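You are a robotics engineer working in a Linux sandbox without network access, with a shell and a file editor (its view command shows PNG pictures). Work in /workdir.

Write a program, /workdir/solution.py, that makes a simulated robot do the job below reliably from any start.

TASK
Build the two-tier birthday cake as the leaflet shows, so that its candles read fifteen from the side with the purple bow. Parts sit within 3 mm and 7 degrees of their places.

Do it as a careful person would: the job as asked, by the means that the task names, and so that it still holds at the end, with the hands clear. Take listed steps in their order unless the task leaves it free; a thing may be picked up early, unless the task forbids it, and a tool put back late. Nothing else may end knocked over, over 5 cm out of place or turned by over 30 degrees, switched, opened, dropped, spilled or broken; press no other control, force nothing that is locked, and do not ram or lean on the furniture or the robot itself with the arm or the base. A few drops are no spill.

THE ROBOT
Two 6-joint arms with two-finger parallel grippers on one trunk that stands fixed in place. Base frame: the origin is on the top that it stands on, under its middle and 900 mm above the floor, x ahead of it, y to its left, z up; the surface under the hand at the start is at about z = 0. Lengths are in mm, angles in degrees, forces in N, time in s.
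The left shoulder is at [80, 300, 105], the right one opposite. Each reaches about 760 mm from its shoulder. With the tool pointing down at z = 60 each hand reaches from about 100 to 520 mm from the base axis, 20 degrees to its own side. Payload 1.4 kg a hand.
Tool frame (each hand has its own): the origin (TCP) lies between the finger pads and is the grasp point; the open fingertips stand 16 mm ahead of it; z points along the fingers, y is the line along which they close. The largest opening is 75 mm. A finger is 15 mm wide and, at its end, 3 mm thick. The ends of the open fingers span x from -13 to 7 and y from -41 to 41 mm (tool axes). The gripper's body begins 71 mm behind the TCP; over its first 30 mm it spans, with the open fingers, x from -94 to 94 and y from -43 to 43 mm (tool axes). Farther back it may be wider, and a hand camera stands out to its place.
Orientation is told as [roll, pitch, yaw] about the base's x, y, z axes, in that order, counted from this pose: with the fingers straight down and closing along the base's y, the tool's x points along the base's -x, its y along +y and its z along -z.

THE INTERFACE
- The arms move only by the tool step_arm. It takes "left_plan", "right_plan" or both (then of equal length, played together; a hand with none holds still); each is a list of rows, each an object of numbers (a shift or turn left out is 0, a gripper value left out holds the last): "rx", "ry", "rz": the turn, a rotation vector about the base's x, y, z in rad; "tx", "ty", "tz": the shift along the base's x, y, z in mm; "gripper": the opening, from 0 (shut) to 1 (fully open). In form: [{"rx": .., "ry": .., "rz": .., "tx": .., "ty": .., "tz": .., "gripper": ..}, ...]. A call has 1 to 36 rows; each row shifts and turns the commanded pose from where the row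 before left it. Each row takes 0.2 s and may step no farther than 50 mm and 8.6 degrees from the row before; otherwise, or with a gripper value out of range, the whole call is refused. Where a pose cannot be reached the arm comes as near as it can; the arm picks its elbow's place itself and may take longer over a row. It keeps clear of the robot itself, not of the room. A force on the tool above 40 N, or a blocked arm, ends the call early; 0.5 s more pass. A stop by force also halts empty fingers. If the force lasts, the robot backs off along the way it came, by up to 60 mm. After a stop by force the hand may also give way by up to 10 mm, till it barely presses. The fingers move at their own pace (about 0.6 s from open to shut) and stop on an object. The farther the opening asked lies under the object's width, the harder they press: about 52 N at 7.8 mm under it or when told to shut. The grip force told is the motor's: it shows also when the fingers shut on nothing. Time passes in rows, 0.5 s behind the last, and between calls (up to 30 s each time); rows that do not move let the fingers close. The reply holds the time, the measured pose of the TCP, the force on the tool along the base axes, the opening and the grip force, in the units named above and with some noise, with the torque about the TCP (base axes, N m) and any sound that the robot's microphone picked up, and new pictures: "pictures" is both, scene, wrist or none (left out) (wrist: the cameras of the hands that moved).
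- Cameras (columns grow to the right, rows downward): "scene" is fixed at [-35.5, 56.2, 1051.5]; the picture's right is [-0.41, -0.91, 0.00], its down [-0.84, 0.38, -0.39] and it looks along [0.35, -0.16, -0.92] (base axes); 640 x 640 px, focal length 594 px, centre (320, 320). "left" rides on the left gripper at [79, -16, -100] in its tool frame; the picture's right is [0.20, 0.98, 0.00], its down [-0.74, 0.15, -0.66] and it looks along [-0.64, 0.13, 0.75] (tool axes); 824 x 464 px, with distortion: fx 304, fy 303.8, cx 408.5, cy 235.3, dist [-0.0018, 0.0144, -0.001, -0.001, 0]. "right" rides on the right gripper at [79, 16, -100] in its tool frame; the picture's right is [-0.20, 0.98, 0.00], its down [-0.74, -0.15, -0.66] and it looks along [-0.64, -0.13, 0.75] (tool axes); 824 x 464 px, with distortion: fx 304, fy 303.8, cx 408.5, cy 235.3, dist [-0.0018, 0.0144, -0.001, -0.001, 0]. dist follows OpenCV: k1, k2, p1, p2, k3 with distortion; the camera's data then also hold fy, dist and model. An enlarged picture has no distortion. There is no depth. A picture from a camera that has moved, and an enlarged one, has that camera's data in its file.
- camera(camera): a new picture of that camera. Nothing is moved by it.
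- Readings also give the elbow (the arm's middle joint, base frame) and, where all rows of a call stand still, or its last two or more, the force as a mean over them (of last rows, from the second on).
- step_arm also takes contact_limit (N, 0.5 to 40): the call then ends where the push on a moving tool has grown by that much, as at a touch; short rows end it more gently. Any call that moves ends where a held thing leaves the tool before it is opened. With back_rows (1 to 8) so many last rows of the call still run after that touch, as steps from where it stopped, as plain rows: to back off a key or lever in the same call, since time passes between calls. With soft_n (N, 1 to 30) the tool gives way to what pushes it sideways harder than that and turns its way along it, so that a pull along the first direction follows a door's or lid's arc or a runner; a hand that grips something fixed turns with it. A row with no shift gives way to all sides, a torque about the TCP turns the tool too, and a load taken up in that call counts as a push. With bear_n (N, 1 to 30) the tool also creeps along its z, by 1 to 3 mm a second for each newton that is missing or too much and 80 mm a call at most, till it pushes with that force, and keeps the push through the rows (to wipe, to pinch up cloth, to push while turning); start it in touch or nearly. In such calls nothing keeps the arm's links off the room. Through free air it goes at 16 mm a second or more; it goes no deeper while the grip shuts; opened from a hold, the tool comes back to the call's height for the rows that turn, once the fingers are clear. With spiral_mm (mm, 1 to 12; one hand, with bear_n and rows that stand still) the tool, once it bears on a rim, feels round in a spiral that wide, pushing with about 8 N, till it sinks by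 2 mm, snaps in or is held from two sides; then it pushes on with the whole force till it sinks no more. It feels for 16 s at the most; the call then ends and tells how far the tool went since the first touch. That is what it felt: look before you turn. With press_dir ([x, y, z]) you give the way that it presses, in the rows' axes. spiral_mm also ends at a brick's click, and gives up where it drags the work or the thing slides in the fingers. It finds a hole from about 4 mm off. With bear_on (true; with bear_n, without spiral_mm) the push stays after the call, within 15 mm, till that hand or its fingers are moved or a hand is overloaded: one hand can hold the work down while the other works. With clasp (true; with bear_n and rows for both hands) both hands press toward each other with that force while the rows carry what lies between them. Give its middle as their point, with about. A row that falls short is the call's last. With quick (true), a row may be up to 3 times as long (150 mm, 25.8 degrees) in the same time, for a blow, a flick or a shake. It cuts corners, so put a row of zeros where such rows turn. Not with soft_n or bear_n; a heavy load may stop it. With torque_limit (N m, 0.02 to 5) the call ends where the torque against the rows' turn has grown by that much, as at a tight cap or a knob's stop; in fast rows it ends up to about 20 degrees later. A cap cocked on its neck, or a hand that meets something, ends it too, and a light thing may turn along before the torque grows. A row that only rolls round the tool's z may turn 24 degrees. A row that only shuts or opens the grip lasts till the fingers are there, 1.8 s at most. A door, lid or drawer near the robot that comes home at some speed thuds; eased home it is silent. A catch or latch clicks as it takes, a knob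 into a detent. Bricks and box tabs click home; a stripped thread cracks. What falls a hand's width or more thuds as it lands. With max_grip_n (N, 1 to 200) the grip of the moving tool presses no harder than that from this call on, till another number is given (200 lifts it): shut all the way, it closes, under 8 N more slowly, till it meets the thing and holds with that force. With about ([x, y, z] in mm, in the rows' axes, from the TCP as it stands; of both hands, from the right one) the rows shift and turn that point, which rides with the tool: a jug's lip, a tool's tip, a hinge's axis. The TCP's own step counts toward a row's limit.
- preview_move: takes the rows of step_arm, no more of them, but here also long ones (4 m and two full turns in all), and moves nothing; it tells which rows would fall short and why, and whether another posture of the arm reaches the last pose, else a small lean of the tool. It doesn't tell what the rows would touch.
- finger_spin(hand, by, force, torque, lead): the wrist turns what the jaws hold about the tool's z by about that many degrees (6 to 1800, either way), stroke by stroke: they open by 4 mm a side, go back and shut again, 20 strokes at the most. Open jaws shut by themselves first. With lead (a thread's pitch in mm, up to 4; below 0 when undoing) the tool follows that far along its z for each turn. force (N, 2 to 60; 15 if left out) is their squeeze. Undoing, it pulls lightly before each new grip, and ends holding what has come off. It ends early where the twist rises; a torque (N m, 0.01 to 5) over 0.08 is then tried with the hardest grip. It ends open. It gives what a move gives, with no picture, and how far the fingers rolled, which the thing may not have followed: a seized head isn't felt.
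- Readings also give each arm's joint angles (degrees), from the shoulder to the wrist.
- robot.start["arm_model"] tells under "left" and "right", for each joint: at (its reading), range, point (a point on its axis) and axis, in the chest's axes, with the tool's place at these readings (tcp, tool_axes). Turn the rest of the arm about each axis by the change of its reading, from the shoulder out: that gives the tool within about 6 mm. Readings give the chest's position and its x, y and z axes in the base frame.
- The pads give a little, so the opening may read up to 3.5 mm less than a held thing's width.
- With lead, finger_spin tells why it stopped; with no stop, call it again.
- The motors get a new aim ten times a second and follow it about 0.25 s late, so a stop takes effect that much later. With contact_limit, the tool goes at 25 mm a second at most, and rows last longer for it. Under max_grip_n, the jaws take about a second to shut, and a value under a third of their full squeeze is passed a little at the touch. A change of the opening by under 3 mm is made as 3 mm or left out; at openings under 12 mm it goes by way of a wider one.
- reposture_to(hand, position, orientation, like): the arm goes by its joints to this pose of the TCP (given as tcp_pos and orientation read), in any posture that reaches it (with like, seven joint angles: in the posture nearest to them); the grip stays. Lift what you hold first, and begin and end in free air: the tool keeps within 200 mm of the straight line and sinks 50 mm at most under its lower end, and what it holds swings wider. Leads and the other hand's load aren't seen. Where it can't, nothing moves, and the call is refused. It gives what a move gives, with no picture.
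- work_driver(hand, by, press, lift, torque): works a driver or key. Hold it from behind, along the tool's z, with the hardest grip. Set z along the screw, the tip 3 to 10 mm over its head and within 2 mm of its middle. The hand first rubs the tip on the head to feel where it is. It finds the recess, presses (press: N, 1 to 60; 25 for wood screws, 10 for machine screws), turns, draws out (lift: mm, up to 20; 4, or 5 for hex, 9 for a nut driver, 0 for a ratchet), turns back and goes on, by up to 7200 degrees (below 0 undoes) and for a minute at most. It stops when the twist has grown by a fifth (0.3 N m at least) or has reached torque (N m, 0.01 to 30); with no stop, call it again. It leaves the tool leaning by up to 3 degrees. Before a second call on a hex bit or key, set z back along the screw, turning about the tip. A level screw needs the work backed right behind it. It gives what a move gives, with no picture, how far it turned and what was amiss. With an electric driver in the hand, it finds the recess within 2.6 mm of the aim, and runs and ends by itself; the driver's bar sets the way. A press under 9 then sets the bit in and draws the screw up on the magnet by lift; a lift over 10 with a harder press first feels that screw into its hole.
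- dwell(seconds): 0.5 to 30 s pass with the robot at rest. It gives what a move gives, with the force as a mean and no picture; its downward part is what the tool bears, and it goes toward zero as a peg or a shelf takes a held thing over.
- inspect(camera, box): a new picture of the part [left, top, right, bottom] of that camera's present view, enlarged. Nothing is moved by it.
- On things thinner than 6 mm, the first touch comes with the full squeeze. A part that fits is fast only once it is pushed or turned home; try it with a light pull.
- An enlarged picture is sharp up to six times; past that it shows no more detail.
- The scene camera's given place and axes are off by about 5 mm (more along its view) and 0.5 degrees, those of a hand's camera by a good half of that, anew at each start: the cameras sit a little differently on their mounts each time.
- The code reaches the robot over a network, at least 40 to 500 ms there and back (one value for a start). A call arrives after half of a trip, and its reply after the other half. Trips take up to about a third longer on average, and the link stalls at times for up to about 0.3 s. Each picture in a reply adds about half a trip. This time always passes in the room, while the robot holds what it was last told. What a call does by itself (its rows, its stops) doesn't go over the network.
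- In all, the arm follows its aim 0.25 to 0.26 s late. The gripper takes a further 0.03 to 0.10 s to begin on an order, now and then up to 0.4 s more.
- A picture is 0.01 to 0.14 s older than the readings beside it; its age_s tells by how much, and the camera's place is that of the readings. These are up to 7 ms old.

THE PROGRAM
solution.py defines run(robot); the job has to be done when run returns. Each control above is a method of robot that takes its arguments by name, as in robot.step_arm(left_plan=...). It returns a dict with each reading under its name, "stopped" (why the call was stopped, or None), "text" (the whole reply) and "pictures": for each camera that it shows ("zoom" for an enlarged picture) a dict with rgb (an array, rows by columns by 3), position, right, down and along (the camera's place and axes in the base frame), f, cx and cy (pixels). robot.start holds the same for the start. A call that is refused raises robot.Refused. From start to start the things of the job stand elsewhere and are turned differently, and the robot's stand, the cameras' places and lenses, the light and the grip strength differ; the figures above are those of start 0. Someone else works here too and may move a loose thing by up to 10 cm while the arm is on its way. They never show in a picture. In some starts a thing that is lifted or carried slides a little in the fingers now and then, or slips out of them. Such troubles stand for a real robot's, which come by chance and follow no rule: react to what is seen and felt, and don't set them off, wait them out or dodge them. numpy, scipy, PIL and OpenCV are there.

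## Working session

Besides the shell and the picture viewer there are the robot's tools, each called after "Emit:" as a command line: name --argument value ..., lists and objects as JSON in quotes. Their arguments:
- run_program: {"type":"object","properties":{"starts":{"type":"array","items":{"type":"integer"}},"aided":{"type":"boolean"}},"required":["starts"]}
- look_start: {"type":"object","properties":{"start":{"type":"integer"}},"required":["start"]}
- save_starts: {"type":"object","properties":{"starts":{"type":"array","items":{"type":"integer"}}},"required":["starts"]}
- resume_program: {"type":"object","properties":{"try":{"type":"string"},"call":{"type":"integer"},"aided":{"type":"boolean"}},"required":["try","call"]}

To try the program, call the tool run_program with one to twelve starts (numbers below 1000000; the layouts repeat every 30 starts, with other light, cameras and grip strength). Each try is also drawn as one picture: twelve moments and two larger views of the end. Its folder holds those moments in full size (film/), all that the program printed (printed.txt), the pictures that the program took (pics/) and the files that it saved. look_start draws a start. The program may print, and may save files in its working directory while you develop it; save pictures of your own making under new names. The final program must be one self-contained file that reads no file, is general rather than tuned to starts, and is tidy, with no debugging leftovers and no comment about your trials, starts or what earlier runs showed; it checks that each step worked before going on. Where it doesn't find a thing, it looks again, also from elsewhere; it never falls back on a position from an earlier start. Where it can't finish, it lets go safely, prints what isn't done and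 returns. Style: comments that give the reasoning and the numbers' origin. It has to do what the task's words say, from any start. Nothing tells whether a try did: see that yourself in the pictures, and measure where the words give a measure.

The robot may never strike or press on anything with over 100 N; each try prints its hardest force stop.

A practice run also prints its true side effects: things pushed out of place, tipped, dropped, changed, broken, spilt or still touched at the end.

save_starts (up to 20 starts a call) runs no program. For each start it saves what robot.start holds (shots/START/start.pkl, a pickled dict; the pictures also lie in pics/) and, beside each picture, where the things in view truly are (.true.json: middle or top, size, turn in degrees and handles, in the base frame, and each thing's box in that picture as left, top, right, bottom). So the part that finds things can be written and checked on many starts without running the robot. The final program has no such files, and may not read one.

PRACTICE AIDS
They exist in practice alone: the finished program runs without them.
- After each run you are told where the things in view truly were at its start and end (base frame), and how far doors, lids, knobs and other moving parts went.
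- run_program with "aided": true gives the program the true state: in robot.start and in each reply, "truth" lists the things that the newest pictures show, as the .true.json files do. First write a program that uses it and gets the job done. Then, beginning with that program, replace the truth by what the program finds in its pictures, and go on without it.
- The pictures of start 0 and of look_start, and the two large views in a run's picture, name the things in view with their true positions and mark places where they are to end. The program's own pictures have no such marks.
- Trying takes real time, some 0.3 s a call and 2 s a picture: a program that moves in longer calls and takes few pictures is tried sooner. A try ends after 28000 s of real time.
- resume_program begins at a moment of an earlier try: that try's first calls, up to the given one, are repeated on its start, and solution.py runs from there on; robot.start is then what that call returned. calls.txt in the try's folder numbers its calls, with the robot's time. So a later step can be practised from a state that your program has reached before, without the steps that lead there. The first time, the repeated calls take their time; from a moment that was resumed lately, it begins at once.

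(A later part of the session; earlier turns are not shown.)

```bash
cd /workdir; cat src/d_find.py
```

```text
# ---------------------------------------------------------------- finding things

ON_TABLE = (8, 8, 0.2, 0.1, 0.1, 4)     # the doubt about a flat thing just found: it cannot tip or float


def spot_big_cake(world, view):
    """The large cake in the camera's frame, up to quarter turns, from the holes in its top."""
    pink = likeness(cv2.GaussianBlur(view.rgb, (0, 0), 0.7) / view.cast, "pink") > 0.5
    contours, tree = cv2.findContours(pink.astype(np.uint8), cv2.RETR_CCOMP, cv2.CHAIN_APPROX_NONE)
    spots = []
    for contour, links in zip(contours, tree[0] if contours else ()):
        if links[3] >= 0 and len(contour) > 12:
            centre, (short, long_), _ = cv2.fitEllipse(contour)
            if short > 0.25 * long_ and abs(cv2.contourArea(contour) / (np.pi * short * long_ / 4) - 1) < 0.1:
                spots.append(centre)
    if len(spots) < 6:
        return None
    camera, rays = world.camera(view), view.rays(spots)
    down = rays @ camera[:3, :3].T
    rays, down = rays[down[:, 2] < -0.1], down[down[:, 2] < -0.1]
    on_top = (camera[:3, 3] + down * ((BIG_TOP - camera[2, 3]) / down[:, 2:])) @ (1, 1j, 0)
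    holes = np.array([(x, y, BIG_TOP) for x, y in PILLAR_HOLES + sum(ROSE_HOLES.values(), [])])
    model, best = holes @ (1, 1j, 0), None
    # Any two spots may be neighbouring pillar holes; the other holes have to bear that out.
    for a, b in itertools.permutations(on_top, 2):
        turn = (b - a) / (model[1] - model[0])
        if 0.75 < abs(turn) < 1.3:
            apart = np.abs((a + (model - model[0]) * turn)[:, None] - on_top)
            cost = np.minimum(apart.min(1), 14).sum()
            if (apart.min(1) < 14).sum() >= 6 and (best is None or cost < best[0]):
                best = cost, apart.min(1) < 14, apart.argmin(1), a - model[0] * turn, np.angle(turn)
    if best is None:
        return None
    _, found, match, centre, yaw = best
    start = to_twist(inv(camera) @ pose((centre.real, centre.imag, 0), rot(2, yaw)))
    _, turn, shift = cv2.solvePnP(holes[found], rays[match[found], :2].copy(), np.eye(3), None,
                                  start[3:].copy(), start[:3].copy(), True)
    T = from_twist(np.r_[shift.ravel(), turn.ravel()])
    seen = apply(T, holes[found])
    return T if np.abs(seen / seen[:, 2:] - rays[match[found]]).max() * view.f[0] < 2 else None


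def quarter_turn_nearest(T, like):
    return T @ pose(R=rot(2, np.round(to_twist(inv(T) @ like)[5] / (np.pi / 2)) * np.pi / 2))


def upright(T):
    return pose((T[0, 3], T[1, 3], 0), rot(2, np.arctan2(T[1, 0] - T[0, 1], T[0, 0] + T[1, 1])))


class Votes:
    """Tells how far the views that see a point agree that it has a colour."""

    def __init__(self, world, views):
        self.views = []
        boards = world.named(*BOARDS.values())
        for view in views:
            camera = world.camera(view)
            # The depth of the known solids, with and without the boards, at every sixth pixel.
            coarse = np.stack(np.meshgrid(*(np.arange(0, n + 5, 6) for n in view.size)), -1)
            rays = unit(view.rays(coarse)) @ camera[:3, :3].T
            depth, other = (np.minimum(solids.first_hit(camera[:3, 3], rays, 2), 5000).reshape(coarse.shape[:2])
                            for solids in (world.blockers(view), world.blockers(view, boards)))
            # The cakes, the leaflet and the arms have the parts' colours too: a vote for a point
            # in front of them counts little.
            worth = np.where(other < np.minimum(depth + 1, 5000), 0.15, 1)
            self.views.append((view, camera.astype(np.float32), np.dstack([depth, worth]).astype(np.float32)))

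    def at(self, colours, points):
        """For each colour the least and the most share at the points.

        Half a view is added that doubts the colour, or grants it: where little is seen, neither
        a part nor free space is believed.
        """
        flat = points.reshape(-1, points.shape[-2], 3).astype(np.float32)
        sums = np.zeros((len(colours), 2) + flat.shape[:2], np.float32)
        for view, camera, known in self.views:
            local = (flat - camera[:3, 3]) @ camera[:3, :3]
            pixels = view.pixels(local)
            shown = view.shows(pixels)
            if not shown.any():
                continue
            distance = np.sqrt(np.einsum("ijk,ijk->ij", local, local))
            depth, worth = cv2.split(cv2.remap(known, pixels / 6, None, cv2.INTER_NEAREST))
            shown &= distance < depth + 6
            weight, worth, rgb = np.minimum(1, 450 / distance[shown]), worth[shown], view.colours(pixels)[shown]
            for (ayes, total), colour in zip(sums, colours):
                like = likeness(rgb, colour)
                ayes[shown] += weight * like * worth
                total[shown] += weight * (1 - like * (1 - worth))
        return [((ayes + np.float32([0, 0.25])[:, None, None]) / (total + 0.5)).reshape((2,) + points.shape[:-1])
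                for ayes, total in sums]

    def contrast(self, colour, T, inside, outside):
        """For poses T, how much more of the colour the inside points have than the outside ones."""
        least, most = self.at([colour], apply(T, np.vstack([inside, outside])))[0]
        return least[..., :len(inside)].mean(-1) - most[..., len(inside):].mean(-1)

    def blobs(self, colours, low, high, cell, size):
        """For each colour the middles of its blobs of about this size in a box, the clearest first."""
        cells = np.stack(np.meshgrid(*(np.arange(a, b + 0.01, cell, dtype=np.float32) for a, b in zip(low, high)),
                                     indexing="ij"), -1)
        found = {}
        for colour, (least, most) in zip(colours, self.at(colours, cells)):
            clear = (ndimage.gaussian_filter(least, size / 5 / cell) - 0.7 * ndimage.gaussian_filter(most, 0.8 * size / cell))
            peaks = (clear == ndimage.maximum_filter(clear, int(1.5 * size / cell))) & (clear > 0.08)
            found[colour] = cells[peaks][np.argsort(-clear[peaks])].astype(float)
        return found


def find_flat(votes, colour, rim, xs, ys):
    """The level pose, facing the robot within 25 degrees, that has the colour just inside a rim."""
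    inward = unit(rim.mean(0) - rim)
    best, steps = np.zeros(3), (xs, ys, np.arange(-24, 25, 8))
    for _ in range(2):
        tries = best + np.stack(np.meshgrid(*steps), -1).reshape(-1, 3)
        T = pose(tries * (1, 1, 0), rot(2, np.pi + tries[:, 2] * DEG))
        merit = votes.contrast(colour, T, rim + 14 * inward, rim - 14 * inward)
        best, steps = tries[merit.argmax()], (np.arange(-15, 16, 3), np.arange(-15, 16, 3), np.arange(-6, 6.1, 1.5))
    return T[merit.argmax()], merit.max()


def recalibrate(world, fits):
    """Learns all anew from earlier fits: the arms' errors are too large for one linear step."""
    for thing in world.things:
        world.reset(thing, upright(thing.T), (30, 30, 0.2, 0.1, 0.1, 8))
    world.forget_arms()
    for view, thing, T in fits:
        world.measure(view, thing, T)


def find_landmarks(world, views):
    """Finds the large cake, the boards and the leaflet and, from their looks, the arms' errors."""
    spotted = [(view, T) for view in views for T in [spot_big_cake(world, view)] if T is not None]
    if not spotted:
        return None
    places = np.array([(world.camera(view) @ T)[:3, 3] for view, T in spotted])
    view, T = spotted[np.linalg.norm(places - np.median(places, axis=0), axis=1).argmin()]
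    cake = world.add(BIG_CAKE, upright(world.camera(view) @ T), ON_TABLE)
    expected = [world.seen_from(view, cake)[0] for view, _ in spotted]
    fits = [(view, cake, quarter_turn_nearest(T, near)) for (view, T), near in zip(spotted, expected)
            if np.linalg.norm(T[:3, 3] - near[:3, 3]) < 120]
    for _ in range(2):
        recalibrate(world, fits)

    votes = Votes(world, views)
    plank = border([(140, -130, 10), (140, 130, 10), (-140, 130, 10), (-140, -130, 10)], 45)
    searches = [(BOARDS[hand], "wood", plank, np.arange(160, 600, 20), SIDE[hand] * np.arange(60, 600, 20))
                for hand in HANDS]
    searches.append((LEAFLET, "white", border(PAGE, 60), np.arange(400, 700, 20), np.arange(-450, 250, 20)))
    for shape, *search in searches:
        T, merit = find_flat(votes, *search)
        if merit > 0.25:
            world.add(shape, T, ON_TABLE)
    for _ in range(2):
        fitted = {(view, thing) for view, thing, _ in fits}
        for view, thing in itertools.product(views, world.things):
            lines = None if (view, thing) in fitted else world.measure(view, thing, need=0.6)
            if lines is not None and lines.share >= 0.6:
                fits.append((view, thing, lines.T))
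        recalibrate(world, fits)
    return cake


# Points on the four corners of the bow's loops, above and below the ribbon that runs all round.
BOW = np.array([(101.5 * np.cos(a * DEG), 101.5 * np.sin(a * DEG), z) for z in (26, 42) for a in (-12, -9, 9, 12)])


def bow_shares(world, views, cake):
    """For each quarter turn of the large cake, how purple the bow's place is and how well it is seen."""
    points = apply(cake.T @ pose(R=rot(2, np.arange(4) * np.pi / 2)), BOW)
    outward, purple, seen = unit((points - cake.T[:3, 3]) * (1, 1, 0)), np.zeros(4), np.zeros(4)
    for view in views:
        camera = world.camera(view)
        pixels = view.pixels(apply(inv(camera), points))
        free = ~world.blockers(view, [cake]).hide(camera[:3, 3], points.reshape(-1, 3), 3).reshape(4, -1)
        weight = view.shows(pixels) * free * np.clip(3 * (unit(camera[:3, 3] - points) * outward).sum(-1) - 0.3, 0, 1)
        purple += (weight * likeness(view.colours(pixels), "purple")).reshape(4, 2, -1).mean(2).min(1)
        seen += weight.mean(1)
    return purple / (seen + 0.05), seen


def find_upright(votes, colour, inside, outside, low, high):
    """The place on the table or a board at which a round, upright thing's colour stands out most."""
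    best, steps = np.zeros(3), [np.arange(a, b + 1, 12) for a, b in zip(low, high)]
    for _ in range(2):
        tries = best + np.stack(np.meshgrid(*steps), -1).reshape(-1, 3)
        merit = votes.contrast(colour, pose(tries), inside, outside)
        best, steps = tries[merit.argmax()], [np.arange(-12, 13, 2)] * 2 + [np.arange(-6, 7, 3) * (high[2] > low[2])]
    return pose(best), merit.max()


def find_bottle(world, views):
    """The open bottle is clear: only its label, 90 to 135 mm up, shows where it stands."""
    T, merit = find_upright(Votes(world, views), "label", np.vstack([circle(22, z, n=8) for z in (100, 120)]),
                            np.vstack([circle(46, z, n=8) for z in (100, 120)]), (400, -100, 0), (760, 640, 0))
    return world.add(BOTTLE, T, ON_TABLE) if merit > 0.17 else None


def find_small_cake(world, views, low, high):
    """Finds the small cake by its pink top, and its turn by the two dark slots in that."""
    votes = Votes(world, views)
    T, merit = find_upright(votes, "pink", circle(47, SMALL_TOP - 3, n=12), circle(64, SMALL_TOP + 1, n=12), low, high)
    if merit < 0.25:
        return None
    slots = np.array([(x, y + k, SMALL_TOP) for x, y in SLOTS.values() for k in (-3, 0, 3)])
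    near = np.stack(np.meshgrid([-3, 0, 3], [-3, 0, 3], [-3, 0, 3]), -1).reshape(-1, 1, 3)
    tries = (shifted(T, near) @ pose(R=rot(2, np.arange(0, 360, 4) * DEG))).reshape(-1, 4, 4)
    beside = np.vstack([slots + (k, 0, 0) for k in (-8, 8)])
    cake = world.add(SMALL_CAKE, tries[votes.contrast("icing", tries, beside, slots).argmax()], (3, 3, 3, 1, 1, 4))
    if line_up(world, views, cake)[0] > 0.5:
        return cake
    world.remove(cake)
    return None


def unrest(shape, T, supports):
    """By how many mm, beyond the models' roughness, a shape at poses T floats or sinks in."""
    corners = apply(T, shape.corners[::max(1, len(shape.corners) // 30)])
    gap = corners[..., 2].min(-1)
    return np.maximum(-gap - 3, 0) + np.maximum(np.minimum(gap, supports.gap(corners, 0).min(-1)) - 4, 0)


def guesses(world, votes, shape, blob, likely):
    """A few unlike poses near a blob at which the shape's colours lie inside it and not round it."""
    supports = Solids.join(world.solids())

    def merit(T):
        return (sum(votes.contrast(colour, T, *points) for colour, points in shape.samples.items()) / len(shape.samples)
                - 0.01 * unrest(shape, T, supports))

    turns = frame(spread(80), (0.36, 0.48, 0.8))
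    if not shape.round:
        turns = np.concatenate([turns[::3] @ rot(2, a) for a in np.arange(0, 360, 45) * DEG])
    heights = next(iter(shape.samples.values()))[0][:, 2]
    anchors = np.arange(0, np.ptp(heights) - 10, 16)
    anchors += (heights.min() + heights.max()) / 2 - anchors.mean()
    tries = np.concatenate([pose(blob, np.concatenate([likely, turns])) @ pose((0, 0, -z)) for z in anchors])
    merits = merit(tries) + np.tile(np.r_[np.full(len(likely), 0.1), np.zeros(len(turns))], len(anchors))
    best, found = merits.max(), []
    while len(found) < 3 and merits.max() > max(0.1, best - 0.2):
        T = tries[merits.argmax()]
        apart = angle_between(tries[:, :3, 2], T[:3, 2])
        merits[np.maximum(apart, angle_between(tries[:, :3, 0], T[:3, 0]) * (not shape.round)) < 50 * DEG] = 0
        for size in (1, 0.7, 0.4):
            twists = world.rng.standard_normal((80, 6)) * size * np.r_[3, 3, 5, 10 * DEG, 10 * DEG, 15 * DEG]
            near = np.concatenate([T[None], shape.moved(T, twists)])
            near_merits = merit(near)
            T = near[near_merits.argmax()]
        found.append((near_merits.max(), T))
    # A plain rod looks much the same from both ends.
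    if found and shape.round and len(shape.samples) == 1:
        found.append((found[0][0] - 0.05, shape.moved(found[0][1], np.array([0, 0, 0, np.pi, 0, 0]))))
    return found


def line_up(world, views, thing):
    """Moves a roughly known thing onto its outlines in several views at once; learns nothing yet.

    Gives the share of its outline that is found there, and the fit in each view.
    """
    ranked = []
    for view in views:
        T, _, spread_ = world.seen_from(view, thing)
        lines = world.lines(view, thing, T, spread_)
        if lines is not None:
            ranked.append((lines.count / lines.whole / np.linalg.norm(T[:3, 3]), view, lines))
    ranked = sorted(ranked, key=lambda r: -r[0])[:6]
    if not ranked:
        return 0, []
    doubt = world.P[thing.index, thing.index].copy()
    thing.T = thing.shape.moved(thing.T, search([r[2] for r in ranked], np.zeros(6), doubt, world.rng))
    sets = [world.lines(view, thing, world.seen_from(view, thing)[0], doubt / 9) for _, view, _ in ranked]
    thing.T = thing.shape.moved(thing.T, search([s for s in sets if s is not None], np.zeros(6), doubt / 9, world.rng))
    world.reset(thing, thing.T, (0.7, 1.5))
    fits = [(view, lines) for _, view, _ in ranked for lines in [world.fit(view, thing)] if lines is not None]
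    world.P[thing.index, thing.index] = doubt
    # As with the votes, a doubting half view is added.
    return sum(lines.share for _, lines in fits) / (len(fits) + 0.5), fits


TABLE = (70, -660, 6), (740, 580, 100)      # the box in which loose things can lie within reach


def is_free(solids, shape, T):
    """Whether a shape's top part lies clear of the solids: its lower end may stick in a hole."""
    return (solids.gap(apply(T, next(iter(shape.samples.values()))[0]), 0) < 0).mean() < 0.35


def find_parts(world, views, wanted, low, high, likely, ghosts=()):
    """Looks for these shapes in a box and adds those that it finds, one for each entry at most.

    likely: the turns that a part most likely has. ghosts: points where a close look found none.
    """
    colours = {shape: next(iter(shape.samples)) for shape in wanted}
    blobs, added = Votes(world, views).blobs(list(set(colours.values())), low, high, 6, 20), []
    for colour in dict.fromkeys(colours.values()):
        shapes = [shape for shape in wanted if colours[shape] == colour]
        votes, known, found, sure = Votes(world, views), Solids.join(world.solids()), [], []
        for blob in blobs[colour][:8 + 3 * len(shapes)]:
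            if len(sure) == len(shapes) or Solids.join([known] + sure).gap(blob[None], 0)[0] < 2:
                continue
            here = []
            for shape in dict.fromkeys(shapes):
                for merit, T in guesses(world, votes, shape, blob, likely):
                    thing = world.add(shape, T, (3, 8))
                    share = line_up(world, views, thing)[0]
                    world.remove(thing)
                    here.append((share + merit / 2 - 0.02 * unrest(shape, thing.T, known), shape, thing.T))
            found += here
            sure += [shape.solids.at(T) for score, shape, T in sorted(here, key=lambda f: -f[0])[:1]
                     if score > 0.95 and is_free(Solids.join([known] + sure), shape, T)]
        for score, shape, T in sorted(found, key=lambda f: -f[0]):
            doubted = any(np.linalg.norm((T @ shape.middle)[:3, 3] - ghost) < 25 for ghost in ghosts)
            if score > (0.95 if doubted else 0.6) and shape in shapes and is_free(Solids.join(world.solids()), shape, T):
                shapes.remove(shape)
                added.append(world.add(shape, T, (2, 5)))
                added[-1].score = score
    return added
```

```bash
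cd /workdir; cat src/e_plan.py src/e_take.py
```

```text
# ---------------------------------------------------------------- clearance and routes

def finger_spheres():
    sections, rows = np.array(FINGER_SECTIONS[::-1], float), [(-80, 12, -53, 13)]
    for z in (14.7, 9, 2, -7, -17, -29, -48):
        x0, x1, thick = (np.interp(z, sections[:, 0], sections[:, k]) for k in (1, 2, 3))
        count = int(np.ceil((x1 - x0 - thick) / max(thick, 7))) + 1
        rows += [(x, thick / 2, z, thick / 2) for x in np.linspace(x0 + thick / 2, x1 - thick / 2, count)]
    return np.array(rows)


# Spheres are rows (x, y, z, radius). Those away from the fingertips are drawn some mm too large.
FINGER_SPHERES = finger_spheres()
BODY_SPHERES = {hand: np.array([(x, y, -70, 20) for x in (-80, -56, -32, -9) for y in (-31, 0, 31)]
                               + [(-44, 0, z, 36) for z in (-105, -140, -175)] + [(87, -18 * s, -111, 27)]
                               + [(x, -7 * s, -113, 18) for x in (5, 30, 55)], float) for hand, s in SIDE.items()}
ALONG_LINKS = np.array([np.interp(np.r_[0.4:1:4j, 1.2:2:5j, 2.5, 3], range(4), row) for row in np.eye(4)]).T
LINK_RADIUS = 48

# The robot's mast and the arms' feet, and the back of the table, which is crowded with the kitchen's things.
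ROOM = Solids.of([Piece(np.vstack([circle(65, 0, 15), circle(65, 630, -87, -13)]))]
                 + [p for x, y, _ in BASE.values() for p in box((x - 38, x + 38), (y - 102, y + 102), (0, 58))]
                 + box((735, 1200), (-900, 900), (0, 450)) + box((530, 735), (-900, -200), (0, 170)))
MARGIN = 20          # in free moves: the arm trails its path by up to a degree, 9 mm at the hand
GRAZE = -1.5         # the least gap of all: the spheres stand out of the true fingers by about that
TRAVEL_COST = np.array([1.0, 1.0, 0.8, 0.6, 0.5, 0.4])
HOME = np.array([0, -10, 75, 75, 0, 0]) * DEG
PARK = {hand: np.array([35 * s, -30, 80, 75, 0, 0]) * DEG for hand, s in SIDE.items()}


def hand_spheres(hand, tool, width):
    """The middles (..., n, 3) and the radii of a gripper's spheres; width may be an array too."""
    local = np.vstack([FINGER_SPHERES, FINGER_SPHERES * (1, -1, 1, 1), BODY_SPHERES[hand]])
    side = np.repeat([0.5, -0.5, 0], [len(FINGER_SPHERES)] * 2 + [len(BODY_SPHERES[hand])])
    return apply(tool, local[:, :3] + (np.asarray(width)[..., None] * side)[..., None] * (0, 1, 0)), local[:, 3]


def joint_room(q):
    """How far the nearest joint is from its limit. The elbow counts from 25 degrees short of straight."""
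    return np.minimum(q - JOINT_MIN - np.array([0, 0, 10, 0, 0, 0]) * DEG, JOINT_MAX - q).min(-1)


class Space:
    """What one arm, with what it holds, has to keep clear of."""

    def __init__(self, world, hand, without=(), others=None):
        """others: the solids of the other arm, if it is not to be taken as it stands."""
        self.world, self.hand = world, hand
        held = [t for t in world.things if t.hand == hand]
        self.load = sum(MASS[t.shape] for t in held)
        self.held = np.vstack([np.zeros((0, 3))] + [apply(t.T, t.shape.skin) for t in held if t not in without])
        if others is None:
            others = [world.arm_solids(OTHER[hand], world.arms[OTHER[hand]])]
        self.solids = Solids.join([ROOM] + world.solids(list(without) + held) + others)

    def joints(self, tool):
        return self.world.readings_for(self.hand, tool, self.load)

    def gap(self, q, width, far=MARGIN + 5.0):
        """The least gap at readings q (n, 6); minus infinity where a joint is at its limit."""
        gaps, inside = np.full(len(q), -np.inf), joint_room(q) > 2 * DEG
        if not inside.any():
            return gaps
        tool, points = self.world.chain_at(self.hand, q[inside], self.load)
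        middles, radii = hand_spheres(self.hand, tool, np.broadcast_to(width, len(q))[inside])
        middles, radii = np.hstack([middles, apply(tool, self.held)]), np.r_[radii, np.ones(len(self.held))]
        # The hand against the arm's own foot and upper arm.
        own = np.hstack([points[:, :1] * (1, 1, 0.3), points[:, :1], (ALONG_LINKS @ points)[:, :3]])
        near = np.linalg.norm(middles[:, ::2, None] - own[:, None], axis=-1) - radii[::2, None] - LINK_RADIUS
        middles, radii = np.hstack([middles, ALONG_LINKS @ points]), np.r_[radii, np.full(len(ALONG_LINKS), LINK_RADIUS)]
        gaps[inside] = np.minimum(np.minimum(self.solids.gap(middles, radii, far), middles[..., 2] - radii).min(1),
                                  near.min((1, 2)))
        # A posture at which a move has failed counts as an obstacle some 8 degrees wide.
        for failed in self.world.shunned[self.hand]:
            gaps = np.minimum(gaps, 100 * (np.linalg.norm((q - failed) * TRAVEL_COST, axis=1) - 8 * DEG))
        return gaps


def route(space, width, start, goal, joints=lambda q: q, weights=TRAVEL_COST, lift=None):
    """Clear straight legs between two states, by a lazily tested roadmap; None if there are none.

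    The states are joint readings, unless `joints` makes readings of them. Detours are sought
    toward the state `lift`.
    """
    rng, ends = space.world.rng, np.array([start, goal])
    lift = np.r_[(start[0] + goal[0]) / 2, HOME[1:]] if lift is None else lift
    tight = np.minimum(space.gap(joints(ends), width), MARGIN)
    if tight[1] < GRAZE:
        return None
    tight[0] = max(tight[0], -30)

    def is_clear(states):
        # Near its ends a route may be as tight as they are.
        away = np.linalg.norm((states[:, None] - ends) * weights, axis=-1)
        return space.gap(joints(states), width) > np.minimum(MARGIN, (tight - 2 + 50 * away).min(1))

    nodes, lengths, tested = ends, np.zeros((0, 0)), set()
    for _ in range(6):
        every = np.linalg.norm((nodes[:, None] - nodes) * weights, axis=-1) + 0.15
        every[:len(lengths), :len(lengths)] = lengths
        lengths = every
        for _ in range(60):
            before, path = csgraph.dijkstra(lengths, indices=0, return_predecessors=True)[1], [1]
            while path[0] > 0:
                path.insert(0, before[path[0]])
            if path[0] < 0:
                break
            for a, b in zip(path, path[1:]):
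                if (a, b) not in tested and not is_clear(np.linspace(nodes[a], nodes[b], int(lengths[a, b] / 0.04) + 2)).all():
                    lengths[a, b] = lengths[b, a] = 0
                    break
                tested.add((a, b))
            else:
                return [joints(np.linspace(nodes[a], nodes[b], 60)) for a, b in zip(path, path[1:])]
        more = start + (goal - start) * np.clip(rng.uniform(-0.5, 1.5, (120, 1)), 0, 1)
        size = rng.uniform(0.15, 1, (120, 1))
        more += (lift - more) * size * rng.uniform(0, 1, more.shape) + 0.2 * size * rng.standard_normal(more.shape) / weights
        nodes = np.vstack([nodes, more[is_clear(more)][:25]])
    return None


def level_route(space, width, start, goal):
    """A route between two tool poses that turns the held thing about the vertical alone."""
    def joints(states):
        return space.joints(pose(states[:, :3], rot(2, states[:, 3]) @ start[:3, :3]))

    turn = goal[:3, :3] @ start[:3, :3].T
    turn = np.arctan2(turn[1, 0], turn[0, 0])
    for turn in (turn, turn - 2 * np.pi * np.sign(turn)):
        a, b = np.r_[start[:3, 3], 0], np.r_[goal[:3, 3], turn]
        legs = route(space, width, a, b, joints, np.array([1 / 350] * 3 + [0.4]), np.r_[(a + b)[:2] / 2, b[2] + 30, turn / 2])
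        if legs and np.abs(np.diff(np.vstack(legs), axis=0)).max() < 30 * DEG:
            return legs
    return None


def viewpoint(space, points, seen_from=(), distance=(190, 300), rise=(20, 60), blockers=None, facing=None):
    """Readings from which the hand's camera sees most of the points, and from a new side.

    Gives a few, the best first. facing: the points' normals, if they lie on a surface.
    """
    world, hand, rng, count = space.world, space.hand, space.world.rng, 4000
    middle, high, around = points.mean(0), rng.uniform(*rise, count) * DEG, rng.uniform(0, 2 * np.pi, count)
    outward = np.c_[np.cos(high) * np.cos(around), np.cos(high) * np.sin(around), np.sin(high)]
    away = rng.uniform(*distance, count)
    # The fingers fill the picture's lower middle, so the points go into its upper half.
    R = (frame(-outward, -UP) @ rot(2, rng.normal(0, 1.0, count)) @ rot(0, -rng.uniform(5, 22, count) * DEG)
         @ rot(1, rng.uniform(-25, 25, count) * DEG))
    cameras = pose(middle + outward * away[:, None], R)
    q = space.joints(cameras @ inv(world.mount(hand)))
    cost = away / distance[0] + 0.35 * np.linalg.norm((q - world.arms[hand].q) * TRAVEL_COST, axis=1)
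    for eye in seen_from:
        cost += 2 * np.abs(outward @ unit(eye - middle)) ** 3
    usable = np.flatnonzero(joint_room(q) > 6 * DEG)
    usable = usable[np.argsort(cost[usable])[:400]]
    usable = usable[space.gap(q[usable], world.arms[hand].width) > MARGIN]
    usable = np.r_[usable[:30], rng.permutation(usable[30:])[:40]]
    own = gripper_solids(hand, world.arms[hand].width, False).at(inv(world.mount(hand)))
    for k in usable:
        eye, local = cameras[k, :3, 3], apply(inv(cameras[k]), points)
        shown = ((np.abs(local[:, :2]) < local[:, 2:] * (1.2, 0.68)).all(1) & ~own.hide(np.zeros(3), local, 2)
                 & ~(blockers or space.solids).hide(eye, points, 1))
        cost[k] += 8 * (1 - np.mean(shown * (1 if facing is None else (facing * unit(eye - points)).sum(1) > 0.25)))
    return q[usable[np.argsort(cost[usable])[:4]]]
# ---------------------------------------------------------------- grips

MASS = {SMALL_CAKE: 0.46, PILLAR: 0.02, CROWN: 0.03, **dict.fromkeys([*ROSES.values(), *CANDLES.values()], 0.01)}
# How deep a part sinks into its seat.
SINKS = {SMALL_CAKE: SMALL_PEG, PILLAR: 32, CROWN: 40,
         **dict.fromkeys(ROSES.values(), 24), **dict.fromkeys(CANDLES.values(), CANDLE_PEG)}
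ALL_ROUND = np.arange(0, 360, 10)
# Where a shape is gripped: height on its axis, width there, turns about the axis, and a cost.
STATIONS = {
    PILLAR: [(89, 24, ALL_ROUND, 0), (68, 18, ALL_ROUND, 0), (56, 18, ALL_ROUND, 0.2), (16, 14, ALL_ROUND, 1)],
    SMALL_CAKE: [(85, 12, ALL_ROUND, 0)],
    CROWN: [(52, 31, ALL_ROUND, 0.5), (62, 36, ALL_ROUND, 1), (24, 19.2, ALL_ROUND, 0), (10, 19.2, ALL_ROUND, 0.5)],
    **dict.fromkeys(ROSES.values(), [(35, 30, ALL_ROUND, 0), (10, 5.1, ALL_ROUND, 1)]),
    CANDLES["candle 1"]: [(z, 12, (90, 270), cost) for z, cost in ((30, 0.5), (42, 0), (55, 0.3))]
    + [(37, 9.4, (0, 180), 1.5), (8, 3.6, (90, 270), 2)],
    CANDLES["candle 5"]: [(z, 12, (90, 270), cost) for z, cost in ((27, 0.5), (42, 0), (57, 0.3))]
    + [(32, 27, (0, 180), 1.5), (8, 3.6, (90, 270), 2)]}
SPARE = 14           # by so much the fingers open wider than the part: twice the hand's error, on each side
LET_GO = 7           # and by so much to let go of it
BACK = 35            # the straight way in and out: the fingertips' 16 mm and the widest part's half
HANDOVER_COST = 4.0  # about that of a grip with 2 mm of room: a hand-over is one more thing that may fail


class Grips:
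    """All ways to grip a shape. T[kind, spin] are the tool's poses in the shape's frame.

    Only a round shape has more than one spin: it may be put down at another than it was taken.
    """

    def __init__(self, T, width, cost):
        self.T, self.width, self.cost = np.array(T), np.array(width, float), np.array(cost, float)

    @staticmethod
    @functools.cache
    def of(shape, bold=False):
        """bold: a rose's head is nearly a ball, so the fingers may also close on it askew."""
        rows = []
        for (height, width, spins, cost), lean, back, skew in itertools.product(
                STATIONS[shape], range(-170, 181, 10), (2, 10), (0, -20, 20, -40, 40, -60, 60)):
            if skew and not (bold and shape in ROSES.values() and width > 10 and back > 2 and 30 <= abs(lean) <= 150):
                continue
            turn = rot(2, np.array(spins) * DEG) @ rot(1, lean * DEG) @ TOOL_DOWN @ rot(2, skew * DEG)
            T = pose((0, 0, height), turn) @ pose((1.5, 0, -back))
            # The fingers must shut on this station first, and pass the rest of the shape on their way in.
            shut = shape.solids.gap(*hand_spheres("left", T[0], width)).min()
            way_in = T[0] @ pose(np.outer(range(0, -BACK, -7), UP))
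            if shut > -0.8 and shape.solids.gap(*hand_spheres("left", way_in, width + SPARE)).min() > 3:
                cost += back / 16 + abs(skew) / 20
                rows += [(T, width, cost)] if shape.round else [(t[None], width, cost) for t in T]
        return Grips(*zip(*rows))

    @classmethod
    def present(cls, thing, width):
        """The grip that a part is held with. The holes' play lets it go in leaning by 3 degrees."""
        spins = rot(2, ALL_ROUND * DEG if thing.shape.round else np.zeros(1))
        leans = [np.eye(3)] + [rot(2, a) @ rot(0, 3 * DEG) @ rot(2, -a) for a in np.arange(0, 360, 60) * DEG]
        return cls([pose(R=lean @ spins) @ inv(thing.T) for lean in leans], [width] * 7, [0] + [1] * 6)


def tightness(gap):
    """The cost of a gap: nothing at 12 mm, 4 at 2 mm and 10 where it grazes."""
    return np.where(gap > GRAZE, 4 * ((12 - np.clip(gap, GRAZE, 12)) / 10) ** 3, np.inf)


def stance_cost(space, tool, width, spare, rises):
    """The cost of tool poses (..., 4, 4) that are entered along the fingers and left upward, or the reverse."""
    shape, tool = tool.shape[:-2], tool.reshape(-1, 4, 4)
    width, alive, cost = np.broadcast_to(width, shape).ravel(), np.arange(len(tool)), np.full(len(tool), np.inf)
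    gap, room = np.full(len(tool), 12.0), np.full(len(tool), 14 * DEG)
    for back, rise in [(0, 0), (BACK, 0), (BACK / 2, 0)] + [(0, rise) for rise in rises]:
        q = space.joints(shifted(tool[alive] @ pose((0, 0, -back)), rise * UP))
        gap[alive] = np.minimum(gap[alive], space.gap(q, width[alive] + spare * (rise == 0), 12))
        room[alive] = np.minimum(room[alive], joint_room(q))
        alive = alive[gap[alive] > GRAZE]
    cost[alive] = (tightness(gap) + 5 * (1 - room / (14 * DEG)) ** 2)[alive]
    return cost.reshape(shape)


def lift_height(shape, T):
    """How far a part is lifted straight up: a standing one may stick in a hole as deep as its peg."""
    return 18 + SINKS[shape] * (T[2, 2] > 0.9)


def pick_costs(world, hand, thing, grips, T, without=()):
    """The cost of each grip for lifting a part from pose T, or for laying it there."""
    space, rise = Space(world, hand, [thing, *without], []), lift_height(thing.shape, T)
    return stance_cost(space, T @ grips.T, grips.width[:, None], SPARE, (rise / 2, rise)) + grips.cost[:, None]


def place_costs(world, hand, shape, grips, seat, extra=()):
    """The cost of each grip for lowering a part into its seat."""
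    space = Space(world, hand, [t for t in world.things if t.hand], list(extra))
    space.load, tool, depth = MASS[shape], seat @ grips.T, SINKS[shape]
    # A push along the fingers is steadiest, and the camera sees the peg best from the side.
    eye = unit(apply(tool, CAMERA[hand][None, :3, 3])[..., 0, :] - seat[:3, 3])
    return (stance_cost(space, tool, grips.width[:, None], LET_GO, (depth / 2 + 4, depth + 18))
            + 1.2 * (1 + tool[..., 2, 2]) + np.abs(eye[..., 2]) ** 4 + grips.cost[:, None])


def crowding(hand, tools, widths, other, width, spare):
    """The cost of a hand's grips on a part that the other hand has with the grip `other`."""
    solids = Solids.join([gripper_solids(OTHER[hand], width + wider).at(other @ pose((0, 0, -back)))
                          for wider, back in ((0, 0), (spare, 0), (spare, 20))])
    gap = np.full(tools.shape[:2], 14.0)
    for back in (0, 15, 30):
        alive = np.nonzero(gap > 2)
        spheres = hand_spheres(hand, tools[alive] @ pose((0, 0, -back)), widths[alive[0]])
        gap[alive] = np.minimum(gap[alive], solids.gap(*spheres, 14).min(-1))
    # Both arms' errors add up here, so the gap counts as 2 mm less.
    return tightness(np.where(gap > 2, gap - 2, -np.inf))


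def ways_on(world, shape, grips, seat):
    """Yields the cost of getting a part to its seat, for each hand and each kind of grip.

    At first without a hand-over, then with one more allowed each time.
    """
    costs = {hand: place_costs(world, hand, shape, grips, seat).min(1) for hand in HANDS}
    yield costs
    for _ in range(0 if shape is SMALL_CAKE else 3):
        before, costs = costs, dict(costs)
        for hand in HANDS:
            left = before[OTHER[hand]].copy()
            for _ in range(10):
                k = left.argmin()
                if left[k] == np.inf:
                    break
                shared = crowding(hand, grips.T, grips.width + LET_GO, grips.T[k, 0], grips.width[k], SPARE).min(1)
                costs[hand] = np.minimum(costs[hand], left[k] + HANDOVER_COST + shared + grips.cost)
                # Grips much like this one would tell nothing new.
                left[np.linalg.norm(apply(grips.T[:, 0], [(0, 0, 0), (0, 0, -40), (0, 30, 0)])
                                    - apply(grips.T[k, 0], [(0, 0, 0), (0, 0, -40), (0, 30, 0)]), axis=-1).max(1) < 19] = np.inf
        yield costs


class Plan:
    """The next thing to do with a part: which hand is to grip it how, and where it is to be then."""

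    def __init__(self, cost=np.inf, thing=None, hand=None, grip=None, width=None, at=None):
        self.cost, self.thing, self.hand, self.grip, self.width, self.at = cost, thing, hand, grip, width, at


def cheapest(plans):
    return min(plans, key=lambda plan: plan.cost, default=Plan())


def best_grip(thing, hand, grips, costs, at=None):
    kind, spin = np.unravel_index(costs.argmin(), costs.shape)
    return Plan(costs[kind, spin], thing, hand, grips.T[kind, spin], grips.width[kind], at)


def plan_pick(world, things, seat, bold=False):
    """The best part and grip to begin the way to a seat with.

    bold: with grips askew too, and nudging other loose parts that lie in the fingers' way.
    """
    shape, best = things[0].shape, Plan()
    grips = Grips.of(shape, bold)
    picks = {(thing, hand): pick_costs(world, hand, thing, grips, thing.T) for thing in things for hand in HANDS}
    if bold:
        light = [t for t in world.things if t.shape in MASS and t.shape is not SMALL_CAKE and t.T[2, 3] < BIG_TOP / 2]
        picks = {(thing, hand): np.minimum(costs, pick_costs(world, hand, thing, grips, thing.T, light) + 8)
                 for (thing, hand), costs in picks.items()}
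    least = min(costs.min() for costs in picks.values())
    for count, onward in enumerate(ways_on(world, shape, grips, seat)):
        best = cheapest(best_grip(thing, hand, grips, costs + onward[hand][:, None]) for (thing, hand), costs in picks.items())
        if best.cost <= least + min(costs.min() for costs in onward.values()) + (count + 1) * (HANDOVER_COST + 1):
            break
    if shape is not SMALL_CAKE:
        return best
    # The small cake is too heavy to hand over, but it fits its stand at each quarter turn.
    for quarters in (1, 2, 3):
        turned = things[0].T @ pose(R=rot(2, quarters * np.pi / 2))
        there = {hand: pick_costs(world, hand, things[0], grips, turned) for hand in HANDS}
        then = HANDOVER_COST + min((there[hand] + onward[hand][:, None]).min() for hand in HANDS)
        best = cheapest([best] + [best_grip(things[0], hand, grips, picks[things[0], hand] + there[hand] + then, turned)
                                  for hand in HANDS])
    return best


def plan_meeting(world, thing, grips, onward):
    """Where the hands best meet, and how the other one takes the part, given its costs from there on."""
    giver, taker, rng, best = thing.hand, OTHER[thing.hand], world.rng, Plan()
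    given, width = inv(thing.T), world.arms[giver].width + 2
    kinds = np.flatnonzero(np.isfinite(onward))
    costs = (crowding(taker, grips.T[kinds], grips.width[kinds] + SPARE, given, width, LET_GO)
             + onward[kinds, None] + HANDOVER_COST)
    # The hands meet over the table's middle, in one of many random poses that suit both arms.
    spaces = {hand: Space(world, hand, [thing], []) for hand in HANDS}
    meetings = pose(rng.uniform((180, -260, 110), (430, 260, 380), (6000, 3)), Rotation.random(6000, random_state=rng).as_matrix())
    q = spaces[giver].joints(meetings @ given)
    meetings = meetings[(joint_room(q) > 8 * DEG) & (Space(world, giver, others=[]).gap(q, width) > MARGIN)]
    for k in np.argsort((costs + rng.uniform(0, 0.7, costs.shape)).ravel())[:60]:
        kind, spin = kinds[k // costs.shape[1]], k % costs.shape[1]
        cost, grip, wide = costs.ravel()[k], grips.T[kind, spin], grips.width[kind]
        if cost >= best.cost:
            continue
        at = meetings[joint_room(spaces[taker].joints(meetings @ grip)) > 8 * DEG][:40]
        extra = (stance_cost(spaces[giver], at @ given, width, LET_GO, ()) + at[:, 2, 3] / 300
                 + stance_cost(spaces[taker], at @ grip, wide, SPARE, ()))
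        for i in np.argsort(extra)[:3]:
            if cost + extra[i] < best.cost:
                arm = world.arm_solids(giver, ArmState(spaces[giver].joints(at[i] @ given), 0, width))
                if Space(world, taker, [thing], [arm]).gap(spaces[taker].joints(at[i, None] @ grip), wide)[0] > 1:
                    best = Plan(cost + extra[i], thing, taker, grip, wide, at[i])
    return best


def plan_held(world, thing, seat):
    """What to do with a held part: the grip as it is to stand on the seat, or a hand-over."""
    held, grips = Grips.present(thing, world.arms[thing.hand].width + 2), Grips.of(thing.shape)
    best = best_grip(thing, thing.hand, held, place_costs(world, thing.hand, thing.shape, held, seat))
    if thing.shape is not SMALL_CAKE and best.cost > 2 * HANDOVER_COST:
        for count, onward in enumerate(ways_on(world, thing.shape, grips, seat)):
            best = cheapest([best, plan_meeting(world, thing, grips, onward[OTHER[thing.hand]])])
            if best.cost < (count + 4) * HANDOVER_COST:
                break
    return best


def resting_place(world, thing):
    """A pose just above a free spot of the table, at which the hand can let a part go; or None."""
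    hand, rng, count = thing.hand, world.rng, 600
    turns = rot(2, rng.uniform(0, 2 * np.pi, count)) @ rot(1, rng.uniform(0, 1.2, count)) @ rot(2, rng.uniform(0, 2 * np.pi, count))
    T = pose(rng.uniform((200, -450, 0), (500, 450, 0), (count, 3)), turns @ TOOL_DOWN @ thing.T[:3, :3])
    T[:, 2, 3] = 3 - apply(T, thing.shape.corners)[..., 2].min(1)
    space, middle = Space(world, hand, [thing], []), (T @ thing.shape.middle)[:, :3, 3]
    cost = (stance_cost(space, T @ inv(thing.T), world.arms[hand].width, SPARE, (20, 40)) + middle[:, 2] / 5
            + tightness(space.solids.gap(middle, thing.shape.radius + 10)))
    return T[cost.argmin()] if cost.min() < np.inf else None
```

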